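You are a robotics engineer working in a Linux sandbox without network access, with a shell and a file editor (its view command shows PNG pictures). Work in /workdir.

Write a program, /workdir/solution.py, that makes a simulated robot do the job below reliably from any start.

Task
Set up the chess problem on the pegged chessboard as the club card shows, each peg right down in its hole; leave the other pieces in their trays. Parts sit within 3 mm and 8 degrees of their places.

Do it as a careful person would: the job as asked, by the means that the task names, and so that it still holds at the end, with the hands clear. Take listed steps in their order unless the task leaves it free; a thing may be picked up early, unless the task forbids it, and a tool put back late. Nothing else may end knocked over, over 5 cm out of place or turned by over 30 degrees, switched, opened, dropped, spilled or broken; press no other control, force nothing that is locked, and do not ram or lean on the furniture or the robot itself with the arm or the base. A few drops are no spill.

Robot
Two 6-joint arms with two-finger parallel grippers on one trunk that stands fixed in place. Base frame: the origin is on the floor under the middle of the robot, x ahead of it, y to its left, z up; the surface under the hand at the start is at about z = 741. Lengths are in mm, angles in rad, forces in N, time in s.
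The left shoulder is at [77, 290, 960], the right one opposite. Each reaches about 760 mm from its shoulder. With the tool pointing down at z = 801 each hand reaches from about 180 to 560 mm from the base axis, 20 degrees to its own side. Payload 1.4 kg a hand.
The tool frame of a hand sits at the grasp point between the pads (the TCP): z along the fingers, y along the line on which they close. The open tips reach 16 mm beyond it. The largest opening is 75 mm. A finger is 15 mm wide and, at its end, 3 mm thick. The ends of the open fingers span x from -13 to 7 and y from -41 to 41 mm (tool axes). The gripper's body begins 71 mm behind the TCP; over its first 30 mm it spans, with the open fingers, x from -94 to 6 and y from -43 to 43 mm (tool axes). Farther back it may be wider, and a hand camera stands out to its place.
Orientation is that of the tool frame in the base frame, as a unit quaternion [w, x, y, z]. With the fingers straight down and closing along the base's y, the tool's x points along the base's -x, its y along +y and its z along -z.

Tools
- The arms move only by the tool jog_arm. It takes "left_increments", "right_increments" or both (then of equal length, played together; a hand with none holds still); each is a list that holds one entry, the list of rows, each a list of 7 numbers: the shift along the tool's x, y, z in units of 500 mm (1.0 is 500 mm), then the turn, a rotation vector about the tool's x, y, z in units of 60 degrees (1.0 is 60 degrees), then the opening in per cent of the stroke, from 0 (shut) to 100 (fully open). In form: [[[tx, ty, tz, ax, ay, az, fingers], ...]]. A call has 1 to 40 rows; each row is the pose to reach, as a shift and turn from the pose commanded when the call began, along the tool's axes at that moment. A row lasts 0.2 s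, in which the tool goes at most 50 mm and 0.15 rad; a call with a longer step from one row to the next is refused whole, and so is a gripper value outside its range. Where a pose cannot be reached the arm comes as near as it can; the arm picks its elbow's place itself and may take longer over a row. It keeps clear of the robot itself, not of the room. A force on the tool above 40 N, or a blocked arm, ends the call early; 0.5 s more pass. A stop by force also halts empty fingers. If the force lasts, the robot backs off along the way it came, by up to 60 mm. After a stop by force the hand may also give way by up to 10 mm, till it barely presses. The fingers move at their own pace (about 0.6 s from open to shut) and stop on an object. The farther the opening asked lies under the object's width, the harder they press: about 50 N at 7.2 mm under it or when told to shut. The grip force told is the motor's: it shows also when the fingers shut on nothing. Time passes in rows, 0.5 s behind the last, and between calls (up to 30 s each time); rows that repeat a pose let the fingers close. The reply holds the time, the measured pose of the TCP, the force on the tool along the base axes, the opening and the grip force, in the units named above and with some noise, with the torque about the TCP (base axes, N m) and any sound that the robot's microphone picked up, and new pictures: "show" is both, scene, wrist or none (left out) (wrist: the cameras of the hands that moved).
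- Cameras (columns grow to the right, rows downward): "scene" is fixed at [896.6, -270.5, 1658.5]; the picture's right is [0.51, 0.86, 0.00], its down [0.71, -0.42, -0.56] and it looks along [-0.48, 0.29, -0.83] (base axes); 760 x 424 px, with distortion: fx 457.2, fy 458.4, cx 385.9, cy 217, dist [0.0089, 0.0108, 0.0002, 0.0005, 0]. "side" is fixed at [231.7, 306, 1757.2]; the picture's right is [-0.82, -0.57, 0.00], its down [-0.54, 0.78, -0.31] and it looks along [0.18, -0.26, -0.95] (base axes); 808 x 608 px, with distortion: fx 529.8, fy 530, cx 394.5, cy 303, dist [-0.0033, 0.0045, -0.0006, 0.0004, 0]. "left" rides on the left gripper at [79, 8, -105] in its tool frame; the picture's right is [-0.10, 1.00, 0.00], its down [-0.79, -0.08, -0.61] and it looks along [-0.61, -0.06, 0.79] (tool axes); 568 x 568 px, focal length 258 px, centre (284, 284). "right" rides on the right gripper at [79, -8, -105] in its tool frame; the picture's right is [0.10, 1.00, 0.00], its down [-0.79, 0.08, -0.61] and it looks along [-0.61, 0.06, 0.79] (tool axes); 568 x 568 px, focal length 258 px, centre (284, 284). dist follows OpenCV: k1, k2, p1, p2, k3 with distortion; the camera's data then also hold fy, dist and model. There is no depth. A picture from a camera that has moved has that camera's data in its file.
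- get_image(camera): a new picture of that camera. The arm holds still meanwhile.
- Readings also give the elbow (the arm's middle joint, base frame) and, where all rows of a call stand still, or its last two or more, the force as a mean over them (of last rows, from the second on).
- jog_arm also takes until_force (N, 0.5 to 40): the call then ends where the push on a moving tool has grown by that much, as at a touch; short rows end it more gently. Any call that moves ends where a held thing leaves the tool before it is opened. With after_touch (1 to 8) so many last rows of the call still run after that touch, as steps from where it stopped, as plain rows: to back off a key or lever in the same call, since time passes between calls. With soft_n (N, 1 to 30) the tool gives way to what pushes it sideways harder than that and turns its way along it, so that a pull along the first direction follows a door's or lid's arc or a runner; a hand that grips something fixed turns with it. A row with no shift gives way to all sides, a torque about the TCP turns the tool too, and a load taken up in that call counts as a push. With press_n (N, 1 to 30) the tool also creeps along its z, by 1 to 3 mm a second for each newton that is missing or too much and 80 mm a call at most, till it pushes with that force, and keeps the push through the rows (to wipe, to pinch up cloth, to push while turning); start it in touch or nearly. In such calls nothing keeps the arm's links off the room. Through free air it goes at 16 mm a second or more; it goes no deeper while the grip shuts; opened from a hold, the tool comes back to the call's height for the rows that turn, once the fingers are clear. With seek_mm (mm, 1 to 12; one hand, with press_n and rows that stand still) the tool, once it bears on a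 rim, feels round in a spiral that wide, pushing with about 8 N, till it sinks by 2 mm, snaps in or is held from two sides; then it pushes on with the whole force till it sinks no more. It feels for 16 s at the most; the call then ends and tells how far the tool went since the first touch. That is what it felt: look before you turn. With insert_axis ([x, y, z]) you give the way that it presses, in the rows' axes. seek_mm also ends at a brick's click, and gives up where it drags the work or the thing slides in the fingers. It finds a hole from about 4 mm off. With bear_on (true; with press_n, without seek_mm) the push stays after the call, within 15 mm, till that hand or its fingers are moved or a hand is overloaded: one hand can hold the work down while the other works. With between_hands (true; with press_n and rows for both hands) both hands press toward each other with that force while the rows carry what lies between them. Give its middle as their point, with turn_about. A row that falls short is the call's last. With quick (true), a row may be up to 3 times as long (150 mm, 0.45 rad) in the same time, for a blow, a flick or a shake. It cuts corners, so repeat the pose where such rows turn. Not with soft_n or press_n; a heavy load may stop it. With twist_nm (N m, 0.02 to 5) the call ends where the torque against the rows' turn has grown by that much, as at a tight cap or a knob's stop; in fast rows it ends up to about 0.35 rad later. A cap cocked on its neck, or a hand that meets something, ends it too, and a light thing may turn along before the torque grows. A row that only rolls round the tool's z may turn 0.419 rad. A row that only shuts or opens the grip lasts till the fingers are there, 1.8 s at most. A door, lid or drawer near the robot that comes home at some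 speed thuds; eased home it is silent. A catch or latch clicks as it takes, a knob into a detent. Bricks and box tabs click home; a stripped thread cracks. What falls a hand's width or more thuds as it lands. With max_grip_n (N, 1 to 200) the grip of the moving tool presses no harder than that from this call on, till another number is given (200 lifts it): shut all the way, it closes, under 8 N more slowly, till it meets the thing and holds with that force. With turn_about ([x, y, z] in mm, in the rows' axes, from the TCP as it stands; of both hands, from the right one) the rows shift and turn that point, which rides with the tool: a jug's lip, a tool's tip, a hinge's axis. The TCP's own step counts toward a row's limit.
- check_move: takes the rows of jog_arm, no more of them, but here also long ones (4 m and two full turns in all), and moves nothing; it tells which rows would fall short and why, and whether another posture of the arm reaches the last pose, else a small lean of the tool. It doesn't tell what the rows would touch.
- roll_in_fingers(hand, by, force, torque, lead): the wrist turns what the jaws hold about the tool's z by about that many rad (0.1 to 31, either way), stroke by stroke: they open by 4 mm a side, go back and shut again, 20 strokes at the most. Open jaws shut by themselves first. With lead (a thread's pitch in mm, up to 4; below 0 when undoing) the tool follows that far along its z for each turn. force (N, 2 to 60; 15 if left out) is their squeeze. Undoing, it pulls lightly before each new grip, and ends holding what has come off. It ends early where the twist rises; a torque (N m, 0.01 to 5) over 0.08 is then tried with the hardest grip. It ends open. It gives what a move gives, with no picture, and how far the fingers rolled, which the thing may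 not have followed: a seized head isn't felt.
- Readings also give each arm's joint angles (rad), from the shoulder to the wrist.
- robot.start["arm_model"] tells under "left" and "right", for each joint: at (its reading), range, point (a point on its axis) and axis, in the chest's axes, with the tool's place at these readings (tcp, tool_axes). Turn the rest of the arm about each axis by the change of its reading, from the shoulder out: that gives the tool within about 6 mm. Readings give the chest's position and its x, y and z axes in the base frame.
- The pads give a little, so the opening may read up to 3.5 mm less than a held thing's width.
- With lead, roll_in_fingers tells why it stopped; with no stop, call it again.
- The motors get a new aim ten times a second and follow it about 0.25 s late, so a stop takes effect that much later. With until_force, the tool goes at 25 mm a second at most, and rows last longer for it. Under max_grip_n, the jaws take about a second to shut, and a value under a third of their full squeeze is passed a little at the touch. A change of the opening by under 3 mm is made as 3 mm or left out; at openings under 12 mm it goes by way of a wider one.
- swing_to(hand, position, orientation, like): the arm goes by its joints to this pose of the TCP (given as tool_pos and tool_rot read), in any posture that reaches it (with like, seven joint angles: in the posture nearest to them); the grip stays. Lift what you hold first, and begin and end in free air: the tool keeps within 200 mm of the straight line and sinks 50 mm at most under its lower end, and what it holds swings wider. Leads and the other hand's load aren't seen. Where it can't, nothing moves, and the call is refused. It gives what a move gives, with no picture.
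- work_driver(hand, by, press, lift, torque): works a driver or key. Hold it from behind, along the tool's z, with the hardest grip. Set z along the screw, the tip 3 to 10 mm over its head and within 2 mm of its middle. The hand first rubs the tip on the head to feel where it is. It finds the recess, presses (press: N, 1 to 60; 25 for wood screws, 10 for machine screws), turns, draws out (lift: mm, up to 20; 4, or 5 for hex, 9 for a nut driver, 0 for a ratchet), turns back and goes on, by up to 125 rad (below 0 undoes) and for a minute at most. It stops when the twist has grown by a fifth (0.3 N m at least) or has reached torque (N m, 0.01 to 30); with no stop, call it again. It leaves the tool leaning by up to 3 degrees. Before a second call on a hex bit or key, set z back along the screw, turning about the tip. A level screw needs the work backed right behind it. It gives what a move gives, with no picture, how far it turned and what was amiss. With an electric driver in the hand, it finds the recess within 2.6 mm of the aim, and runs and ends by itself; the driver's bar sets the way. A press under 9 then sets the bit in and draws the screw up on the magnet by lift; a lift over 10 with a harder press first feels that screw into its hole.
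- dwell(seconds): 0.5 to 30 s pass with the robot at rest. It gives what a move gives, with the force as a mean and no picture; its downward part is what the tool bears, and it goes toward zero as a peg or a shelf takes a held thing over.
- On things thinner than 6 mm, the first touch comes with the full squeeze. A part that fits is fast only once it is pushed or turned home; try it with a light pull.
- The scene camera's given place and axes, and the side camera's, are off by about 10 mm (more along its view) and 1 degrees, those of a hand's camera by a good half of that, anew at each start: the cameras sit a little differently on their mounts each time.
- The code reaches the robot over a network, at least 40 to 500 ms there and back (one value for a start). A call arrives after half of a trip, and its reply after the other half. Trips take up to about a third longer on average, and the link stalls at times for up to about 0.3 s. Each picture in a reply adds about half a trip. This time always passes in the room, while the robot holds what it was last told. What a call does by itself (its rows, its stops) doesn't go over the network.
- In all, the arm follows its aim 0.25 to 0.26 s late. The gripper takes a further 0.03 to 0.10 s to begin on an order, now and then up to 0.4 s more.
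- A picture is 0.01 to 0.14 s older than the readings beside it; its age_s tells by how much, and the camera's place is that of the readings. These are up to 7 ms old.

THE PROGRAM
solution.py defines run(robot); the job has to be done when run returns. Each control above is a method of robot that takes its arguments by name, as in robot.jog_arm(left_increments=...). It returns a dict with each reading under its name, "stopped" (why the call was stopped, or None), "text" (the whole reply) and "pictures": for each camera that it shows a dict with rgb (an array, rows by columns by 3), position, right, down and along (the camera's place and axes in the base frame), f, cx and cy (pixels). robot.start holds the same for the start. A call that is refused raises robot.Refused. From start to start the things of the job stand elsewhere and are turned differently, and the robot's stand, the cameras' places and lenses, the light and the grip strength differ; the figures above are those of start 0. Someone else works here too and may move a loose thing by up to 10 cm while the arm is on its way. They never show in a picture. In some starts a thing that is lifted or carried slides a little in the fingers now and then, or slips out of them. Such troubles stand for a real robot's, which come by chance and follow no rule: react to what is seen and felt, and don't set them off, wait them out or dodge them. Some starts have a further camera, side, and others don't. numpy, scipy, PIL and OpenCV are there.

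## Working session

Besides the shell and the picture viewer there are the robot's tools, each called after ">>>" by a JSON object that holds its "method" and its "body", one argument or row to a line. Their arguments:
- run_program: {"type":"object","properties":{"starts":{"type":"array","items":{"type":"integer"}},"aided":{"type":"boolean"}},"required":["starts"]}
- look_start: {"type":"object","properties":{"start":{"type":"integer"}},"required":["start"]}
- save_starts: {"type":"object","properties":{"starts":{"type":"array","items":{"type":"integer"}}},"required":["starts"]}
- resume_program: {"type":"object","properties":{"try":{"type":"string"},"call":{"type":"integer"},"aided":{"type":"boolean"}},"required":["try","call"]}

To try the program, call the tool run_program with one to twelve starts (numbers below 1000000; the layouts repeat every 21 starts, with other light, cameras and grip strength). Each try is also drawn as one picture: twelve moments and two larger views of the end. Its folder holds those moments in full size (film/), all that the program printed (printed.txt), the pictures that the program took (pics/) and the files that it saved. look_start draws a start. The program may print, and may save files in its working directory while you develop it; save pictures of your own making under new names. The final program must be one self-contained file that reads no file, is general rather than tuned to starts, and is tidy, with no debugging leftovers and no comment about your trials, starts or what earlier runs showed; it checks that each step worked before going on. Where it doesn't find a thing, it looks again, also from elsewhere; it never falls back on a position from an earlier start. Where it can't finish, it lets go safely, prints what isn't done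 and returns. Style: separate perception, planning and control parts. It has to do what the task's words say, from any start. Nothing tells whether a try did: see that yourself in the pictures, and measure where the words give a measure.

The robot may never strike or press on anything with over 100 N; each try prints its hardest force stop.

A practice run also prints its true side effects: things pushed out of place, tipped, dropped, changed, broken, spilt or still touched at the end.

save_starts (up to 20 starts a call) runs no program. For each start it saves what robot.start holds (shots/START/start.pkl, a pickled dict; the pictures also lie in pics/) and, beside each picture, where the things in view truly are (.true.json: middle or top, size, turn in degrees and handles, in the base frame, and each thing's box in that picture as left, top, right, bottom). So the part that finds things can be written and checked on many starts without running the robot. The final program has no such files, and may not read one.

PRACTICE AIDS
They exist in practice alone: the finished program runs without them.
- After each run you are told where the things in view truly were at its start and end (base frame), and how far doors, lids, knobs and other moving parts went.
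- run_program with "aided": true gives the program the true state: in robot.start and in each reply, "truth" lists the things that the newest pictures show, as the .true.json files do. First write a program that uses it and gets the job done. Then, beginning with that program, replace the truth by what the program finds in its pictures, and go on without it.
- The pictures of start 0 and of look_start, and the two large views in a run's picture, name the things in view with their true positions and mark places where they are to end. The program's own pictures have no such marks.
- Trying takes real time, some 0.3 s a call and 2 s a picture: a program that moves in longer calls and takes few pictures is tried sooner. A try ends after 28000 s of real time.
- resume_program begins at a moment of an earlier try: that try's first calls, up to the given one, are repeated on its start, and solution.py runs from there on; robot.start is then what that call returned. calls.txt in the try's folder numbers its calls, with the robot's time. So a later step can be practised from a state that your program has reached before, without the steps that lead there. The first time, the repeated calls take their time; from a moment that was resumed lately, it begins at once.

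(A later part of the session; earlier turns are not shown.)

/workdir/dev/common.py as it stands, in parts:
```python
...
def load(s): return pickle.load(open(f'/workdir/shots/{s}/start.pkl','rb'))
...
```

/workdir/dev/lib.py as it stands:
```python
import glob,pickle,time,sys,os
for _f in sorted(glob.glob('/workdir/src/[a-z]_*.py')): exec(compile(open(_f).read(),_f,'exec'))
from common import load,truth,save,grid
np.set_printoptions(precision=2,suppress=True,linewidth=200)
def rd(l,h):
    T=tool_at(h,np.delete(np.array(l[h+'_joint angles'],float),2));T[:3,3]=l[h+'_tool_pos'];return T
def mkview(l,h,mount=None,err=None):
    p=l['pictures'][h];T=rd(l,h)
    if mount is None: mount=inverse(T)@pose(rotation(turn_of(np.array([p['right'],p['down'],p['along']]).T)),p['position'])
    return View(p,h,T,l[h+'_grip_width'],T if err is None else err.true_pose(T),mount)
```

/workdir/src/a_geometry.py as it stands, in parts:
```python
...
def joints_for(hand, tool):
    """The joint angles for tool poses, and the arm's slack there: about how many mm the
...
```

View /workdir/v/a.png

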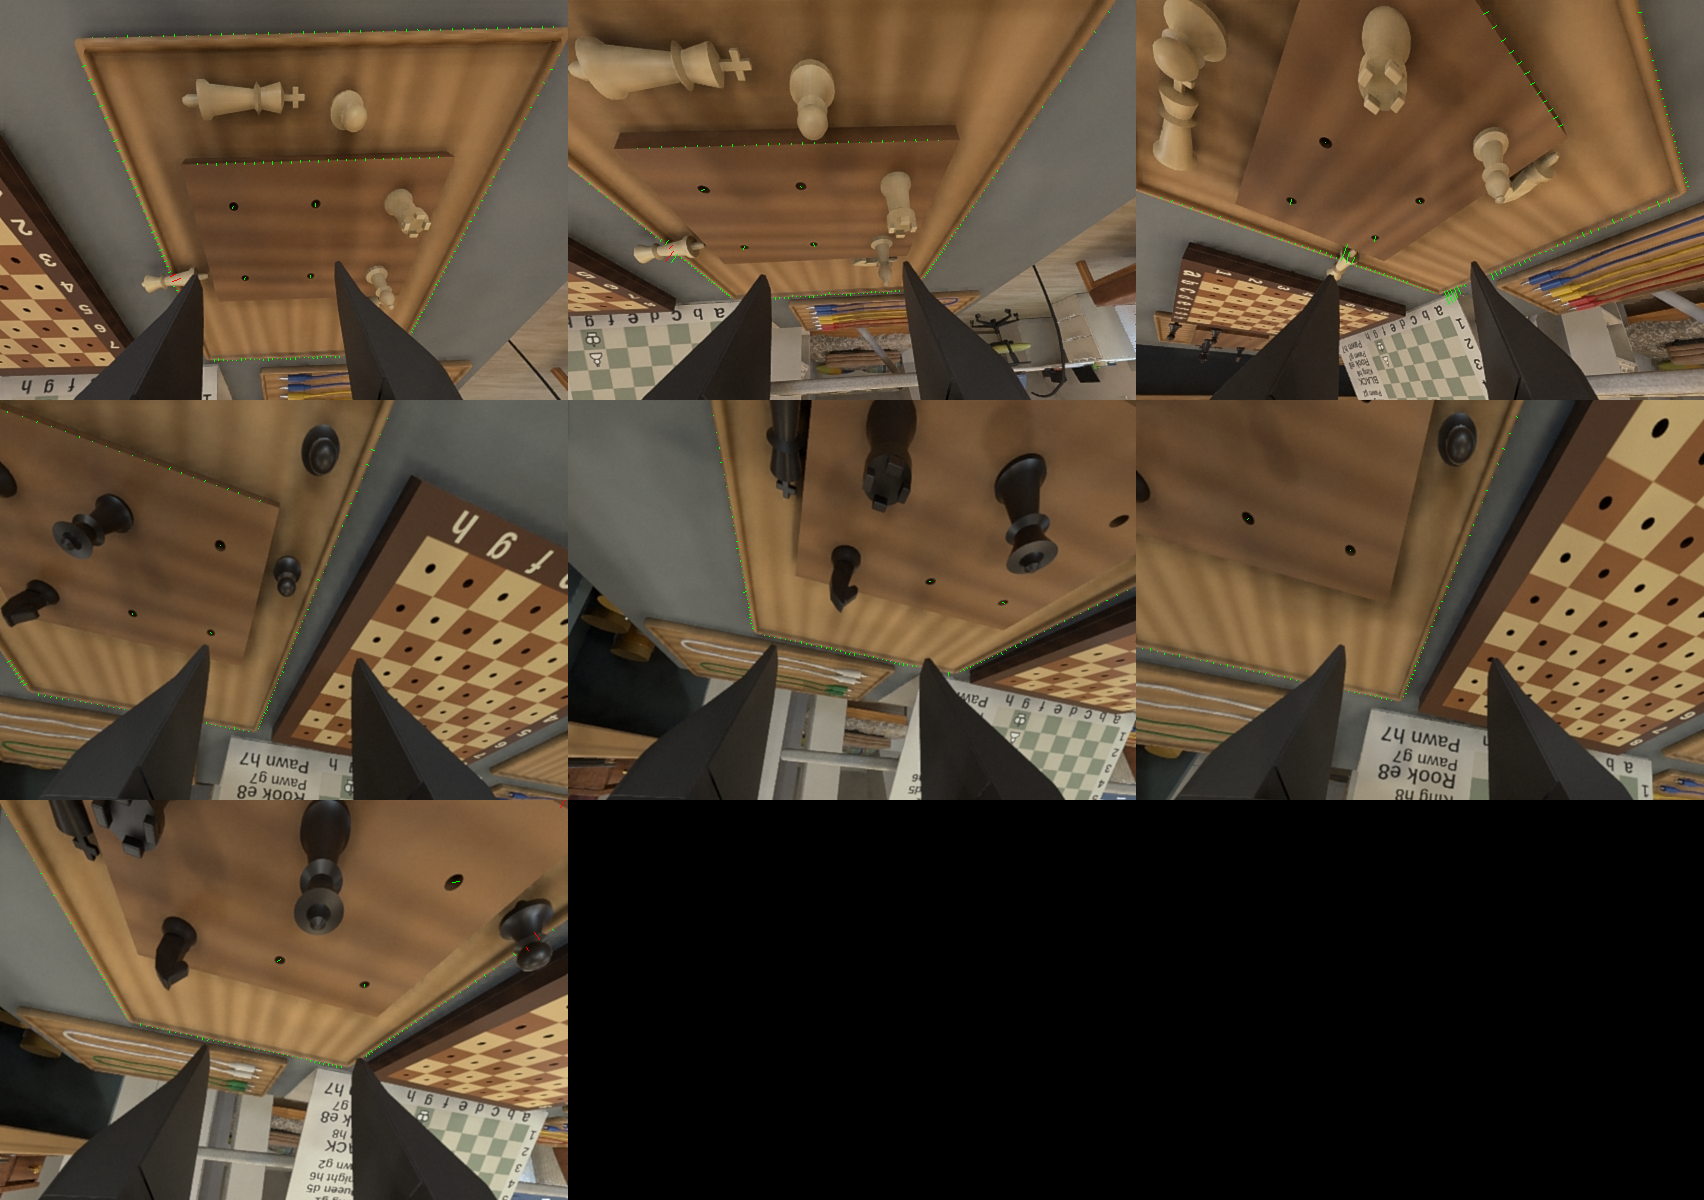

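```bash
cd /workdir/dev && cat e3.py && python - <<'E'
from lib import *
np.set_printoptions(precision=1,suppress=True,linewidth=200)
L=pickle.load(open('../runs/006_start0/log.pkl','rb'))
print(len(L));print(L[3]['text'][:900])
pq=None
for l in L[:44]:
    h=l['h'];q=np.delete(np.array(l[h+'_joint angles'],float),2);c=joints_for(h,l['cmd'])[0]
    print(l['tag'],(c-q)*1000,None if pq is None else (q-pq)*1000,l['cmd'][:3,3]-l[h+'_tool_pos']);pq=q
for run in ('005_start0','003_start5'):
  L=pickle.load(open(f'../runs/{run}/log.pkl','rb'))
  for h in HANDS:
    W=[l for l in L if l['h']==h];q=np.array([np.delete(np.array(l[h+'_joint angles'],float),2) for l in W]);c=np.array([joints_for(h,l['cmd'])[0] for l in W])
    d=(c-q)[1:]*1000;m=np.diff(c,axis=0)
    print(h,[(d[m[:,j]>.03,j].mean().round(1).item(),d[m[:,j]>.03,j].std().round(1).item(),d[m[:,j]<-.03,j].mean().round(1).item()) for j in range(6)])
E
```

```text
def run(robot):
    np.set_printoptions(precision=1,suppress=True,linewidth=200)
    b=Bot(robot);h='left'
    T=pose(down(-25,45),[600,50,900]);r=b.jmove(h,T);out=[]
    def P(r): return meas(r,h)[:3,3]-T[:3,3]
    print('arr',P(r))
    for k in range(2):print('dwell',P(robot.dwell(seconds=2)))
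    for k in range(2):print('still',P(b.line(h,T,hold=5)))
    for ax in range(3):
        o=[]
        for s in [1,2,3,4,5,6,5,4,3,2,1,0,-1,-2,-3,-4,-3,-2,-1,0]:
            U=T.copy();U[ax,3]+=s;o.append(np.r_[s,P(b.line(h,U,hold=1))])
        print(np.array(o).T)
    for step in (1,3):
      o=[]
      for k in range(5):
        U=T.copy();U[:3,3]+=[np.random.uniform(-5,5),np.random.uniform(-5,5),15];b.line(h,U);a=P(b.line(h,T,step=step));U=T.copy();U[2,3]-=13;o.append(np.r_[a,P(b.line(h,U,step=step))])
      print(np.array(o))
    q=Ro.from_matrix(T[:3,:3]).as_quat()
    print(P(robot.swing_to(hand=h,position=[600,50,900],orientation=[q[3],*q[:3]])))Traceback (most recent call last):
  File "<stdin>", line 3, in <module>
FileNotFoundError: [Errno 2] No such file or directory: '../runs/006_start0/log.pkl'
```

```bash
cd /workdir/dev && cat ../runs/006_start0/printed.txt | head -40; python - <<'E'
from lib import *
np.set_printoptions(precision=1,suppress=True,linewidth=200)
for run in ('005_start0','003_start5','003_start0'):
  L=pickle.load(open(f'../runs/{run}/log.pkl','rb'))
  if '005' in run:print(L[3]['text'][:900],L[3].keys(),{k:v for k,v in L[3]['pictures']['left'].items() if k!='rgb'})
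  for h in HANDS:
    W=[l for l in L if l['h']==h];q=np.array([np.delete(np.array(l[h+'_joint angles'],float),2) for l in W]);c=np.array([joints_for(h,l['cmd'])[0] for l in W])
    d=(c-q)[1:]*1000;m=np.diff(c,axis=0)
    print(h,[(d[m[:,j]>.03,j].mean().round(1).item(),d[m[:,j]>.03,j].std().round(1).item(),d[m[:,j]<-.03,j].mean().round(1).item()) for j in range(6)])
E
```

```text
arr [ 0.  -0.4  1.1]
dwell [ 0.  -0.4  1.1]
dwell [ 0.  -0.4  1.1]
still [ 0.  -0.4  1.1]
still [ 0.  -0.4  1.1]
[[ 1.   2.   3.   4.   5.   6.   5.   4.   3.   2.   1.   0.  -1.  -2.  -3.  -4.  -3.  -2.  -1.   0. ]
 [ 0.   1.9  2.7  4.7  5.   6.9  5.   2.7  2.5  1.4 -0.3 -0.6 -2.  -2.6 -2.6 -4.7 -4.7 -3.4 -0.8  0. ]
 [-0.4 -0.4 -0.7 -0.5  0.6  0.5  0.7  1.   1.1  1.   0.7  0.9  1.1  0.6  0.6  1.1  1.1  0.4  0.2  0. ]
 [ 1.1  0.9  1.   1.8  1.1  2.1 -0.7 -3.5 -2.2 -2.8 -3.  -3.3 -2.2 -2.1 -2.1 -2.9 -3.1 -1.   1.5  2.7]]
[[ 1.   2.   3.   4.   5.   6.   5.   4.   3.   2.   1.   0.  -1.  -2.  -3.  -4.  -3.  -2.  -1.   0. ]
 [ 0.4  0.8  1.2  1.2  0.4  0.1  0.1 -0.1  0.6 -0.1 -0.5  0.   1.2  1.3  0.8  1.   0.3  0.3 -0.8 -1.2]
 [ 1.1  2.1  3.   3.   4.7  5.7  5.7  4.9  3.7  2.9  1.7  0.3 -0.4 -1.9 -2.9 -4.2 -2.4 -2.4 -0.5  0.3]
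 [ 2.7  2.9  2.7  2.6  1.1 -0.3 -0.3 -0.4  1.   0.6  0.6  1.9  1.9  2.6  2.8  2.5  0.8  0.8 -1.6 -2.1]]
[[ 1.   2.   3.   4.   5.   6.   5.   4.   3.   2.   1.   0.  -1.  -2.  -3.  -4.  -3.  -2.  -1.   0. ]
 [-1.2 -0.7  0.1  0.5  0.8  0.4 -0.1 -0.9 -1.3 -1.4 -1.7 -1.6 -1.6 -1.7 -1.3 -1.2 -1.2 -0.1 -0.3  0.4]
 [ 0.3  0.  -0.3 -0.3 -0.9 -0.5 -0.7  0.2  0.7  0.8  0.6  0.7  0.3  0.7  0.8  0.8  1.  -0.5 -0.9 -0.4]
 [-2.1 -1.8 -0.5  1.   2.1  2.6  2.7  1.1  0.2 -0.5 -1.6 -1.6 -3.  -3.6 -3.5 -3.8 -3.5 -1.2 -0.8 -0.2]]
[[ -0.5   1.1  -3.1  -1.    1.4 -13.4]
 [ -0.4   1.2   1.2   0.    0.7 -10.5]
 [ -0.8   1.4   1.   -0.5   0.6 -10.4]
 [ -1.    0.9   1.6  -0.9   0.5 -12.8]
 [ -0.6   0.8   1.3  -0.9   0.2 -12.2]]
[[  0.4   0.7   2.   -0.4   1.  -11.9]
 [ -0.3   0.6   1.7  -0.2   0.3 -11.3]
 [ -0.9   0.7   2.1  -0.1  -0.1 -10.8]
 [  0.    0.6   1.4  -0.1   0.6 -12.1]
 [ -1.4   0.4  -3.3  -0.8   0.6 -12. ]]
[-0.1 -0.5 -2.6]
time: 8.4
left_tool_pos: [522.4, 216.6, 891.6]
left_tool_rot: [0.129, 0.074, 0.989, -0.01]
left_contact_force: [0.9, -0.7, 0.8]
left_mean force: [-1.0, 0.0, 0.26]
left_moment: [0.0, 0.03, 0.01]
left_grip_width: 74.9
left_finger_force: 0.0
left_joint angles: [0.178, 0.745, 0.0, 1.141, 0.995, 1.576, 0.028]
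left_elbow: [256.1, 265.0, 1154.2]
right_tool_pos: [298.4, -331.4, 960.6]
right_tool_rot: [-0.003, 0.003, 1.0, -0.002]
right_contact_force: [2.2, -0.5, -0.1]
right_mean force: [2.24, -0.28, 1.12]
right_moment: [-0.05, 0.03, -0.04]
right_grip_width: 74.9
right_finger_force: 0.0
right_joint angles: [-0.11, 0.054, 0.0, 1.848, 1.244, 1.574, -0.103]
right_elbow: [94.1, -303.9, 1224.0]
left joints allow a turn about the tool's z of: [2.094, -2.094]
chest position: [-0.1, -0.1, 960.0]
chest axes: [[1.0, 0.0, 0.0], [0.0, 1.0, 0.0], [0.0, 0.0, 1.0]] dict_keys(['stopped', 'text', 'time', 'left_tool_pos', 'left_tool_rot', 'left_contact_force', 'left_mean force', 'left_moment', 'left_grip_width', 'left_finger_force', 'left_joint angles', 'left_elbow', 'right_tool_pos', 'right_tool_rot', 'right_contact_force', 'right_mean force', 'right_moment', 'right_grip_width', 'right_finger_force', 'right_joint angles', 'right_elbow', "left joints allow a turn about the tool's z of", 'chest position', 'chest axes', 'truth', 'pictures', 'tag', 'h', 'cmd', 'j']) {'position': array([420.6, 237.8, 973.5]), 'right': array([0.2, 1. , 0. ]), 'down': array([ 0.6, -0.2,  0.8]), 'along': array([ 0.8, -0.2, -0.6]), 'f': 257.8, 'cx': 284.0, 'cy': 284.0, 'age_s': 0.12}
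left [(2.3, 1.8, 0.8), (1.4, 5.2, -3.9), (-1.0, 9.7, 3.2), (1.1, 6.1, -5.8), (6.8, 1.8, -3.5), (6.7, 1.8, -6.1)]
right [(1.8, 2.1, 0.6), (6.5, 5.3, -1.1), (1.6, 5.6, -4.2), (4.7, 8.3, -3.5), (6.3, 2.5, -4.7), (6.1, 3.0, -6.3)]
left [(0.5, 1.5, -2.0), (2.8, 5.7, -1.9), (0.0, 6.9, 1.4), (3.3, 4.4, -2.5), (5.2, 2.8, -2.3), (5.7, 3.6, -3.6)]
right [(-1.3, 2.4, -0.9), (15.4, 8.8, 3.8), (-9.6, 4.2, -27.3), (19.4, 8.6, 2.2), (3.7, 1.6, -6.2), (6.3, 3.5, -4.5)]
left [(0.5, 1.7, -0.5), (8.0, 7.6, -3.2), (4.2, 7.0, -12.6), (12.0, 7.8, -4.7), (6.0, 2.4, -5.0), (5.5, 2.4, -6.6)]
right [(0.3, 1.6, -1.1), (7.5, 4.5, -0.1), (-2.1, 3.2, -13.7), (10.3, 7.0, 1.2), (4.9, 2.5, -3.0), (6.0, 2.8, -7.1)]
```

```bash
cd /workdir && df -h . | tail -1; du -sh runs/*; ls runs/005_start0 runs/005_start0/pics | head -20; ls runs/005_start0/pics | wc -l; head -5 runs/005_start0/calls.txt | cut -c1-250; cd dev; python - <<'E'
from lib import *
L=pickle.load(open('../runs/005_start0/log.pkl','rb'))
fs=sorted(glob.glob('../runs/005_start0/pics/*.png'));print(fs[:3],fs[-3:])
im=cv2.imread(fs[8])[...,::-1]
print([i for i,l in enumerate(L) if l.get('pictures') and l['h'] in l['pictures'] and np.array_equal(l['pictures'][l['h']]['rgb'],im)])
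print(L[60]['truth'][:3])
E
```

```text
/dev/vda        252G  2.2G   79G   3% /
84M	runs/003_start0
87M	runs/003_start5
6.4M	runs/004_start0
248M	runs/005_start0
6.5M	runs/006_start0
runs/005_start0:
calls.txt
film
film.png
log.pkl
pics
printed.txt
solution.py
views.pkl

runs/005_start0/pics:
000_left.json
000_left.png
000_right.json
000_right.png
000_scene.json
000_scene.png
000_side.json
000_side.png
003_left.json
368
1 2.0 s jog_arm
2 4.3 s jog_arm
3 6.8 s jog_arm
4 8.4 s jog_arm
5 9.9 s jog_arm
['../runs/005_start0/pics/000_left.png', '../runs/005_start0/pics/000_right.png', '../runs/005_start0/pics/000_scene.png'] ['../runs/005_start0/pics/225_scene.png', '../runs/005_start0/pics/227_right.png', '../runs/005_start0/pics/227_scene.png']
[6]
[{'name': 'pegged chessboard', 'centre': [575.0, 14.0, 752.0], 'size': [280.0, 280.0, 22.0], 'yaw': -97.0, 'tilt': 0, 'foot_top_z': [741.0, 763.0]}, {'name': 'white pegged king', 'centre': [462.0, 329.0, 755.0], 'size': [19.0, 19.0, 69.0], 'yaw': 175.0, 'tilt': 93, 'foot_top_z': [742.0, 767.0]}, {'name': 'white pegged pawn', 'centre': [475.0, 387.0, 766.0], 'size': [19.0, 19.0, 39.0], 'yaw': 138.0, 'tilt': 0, 'foot_top_z': [746.0, 785.0]}]
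```

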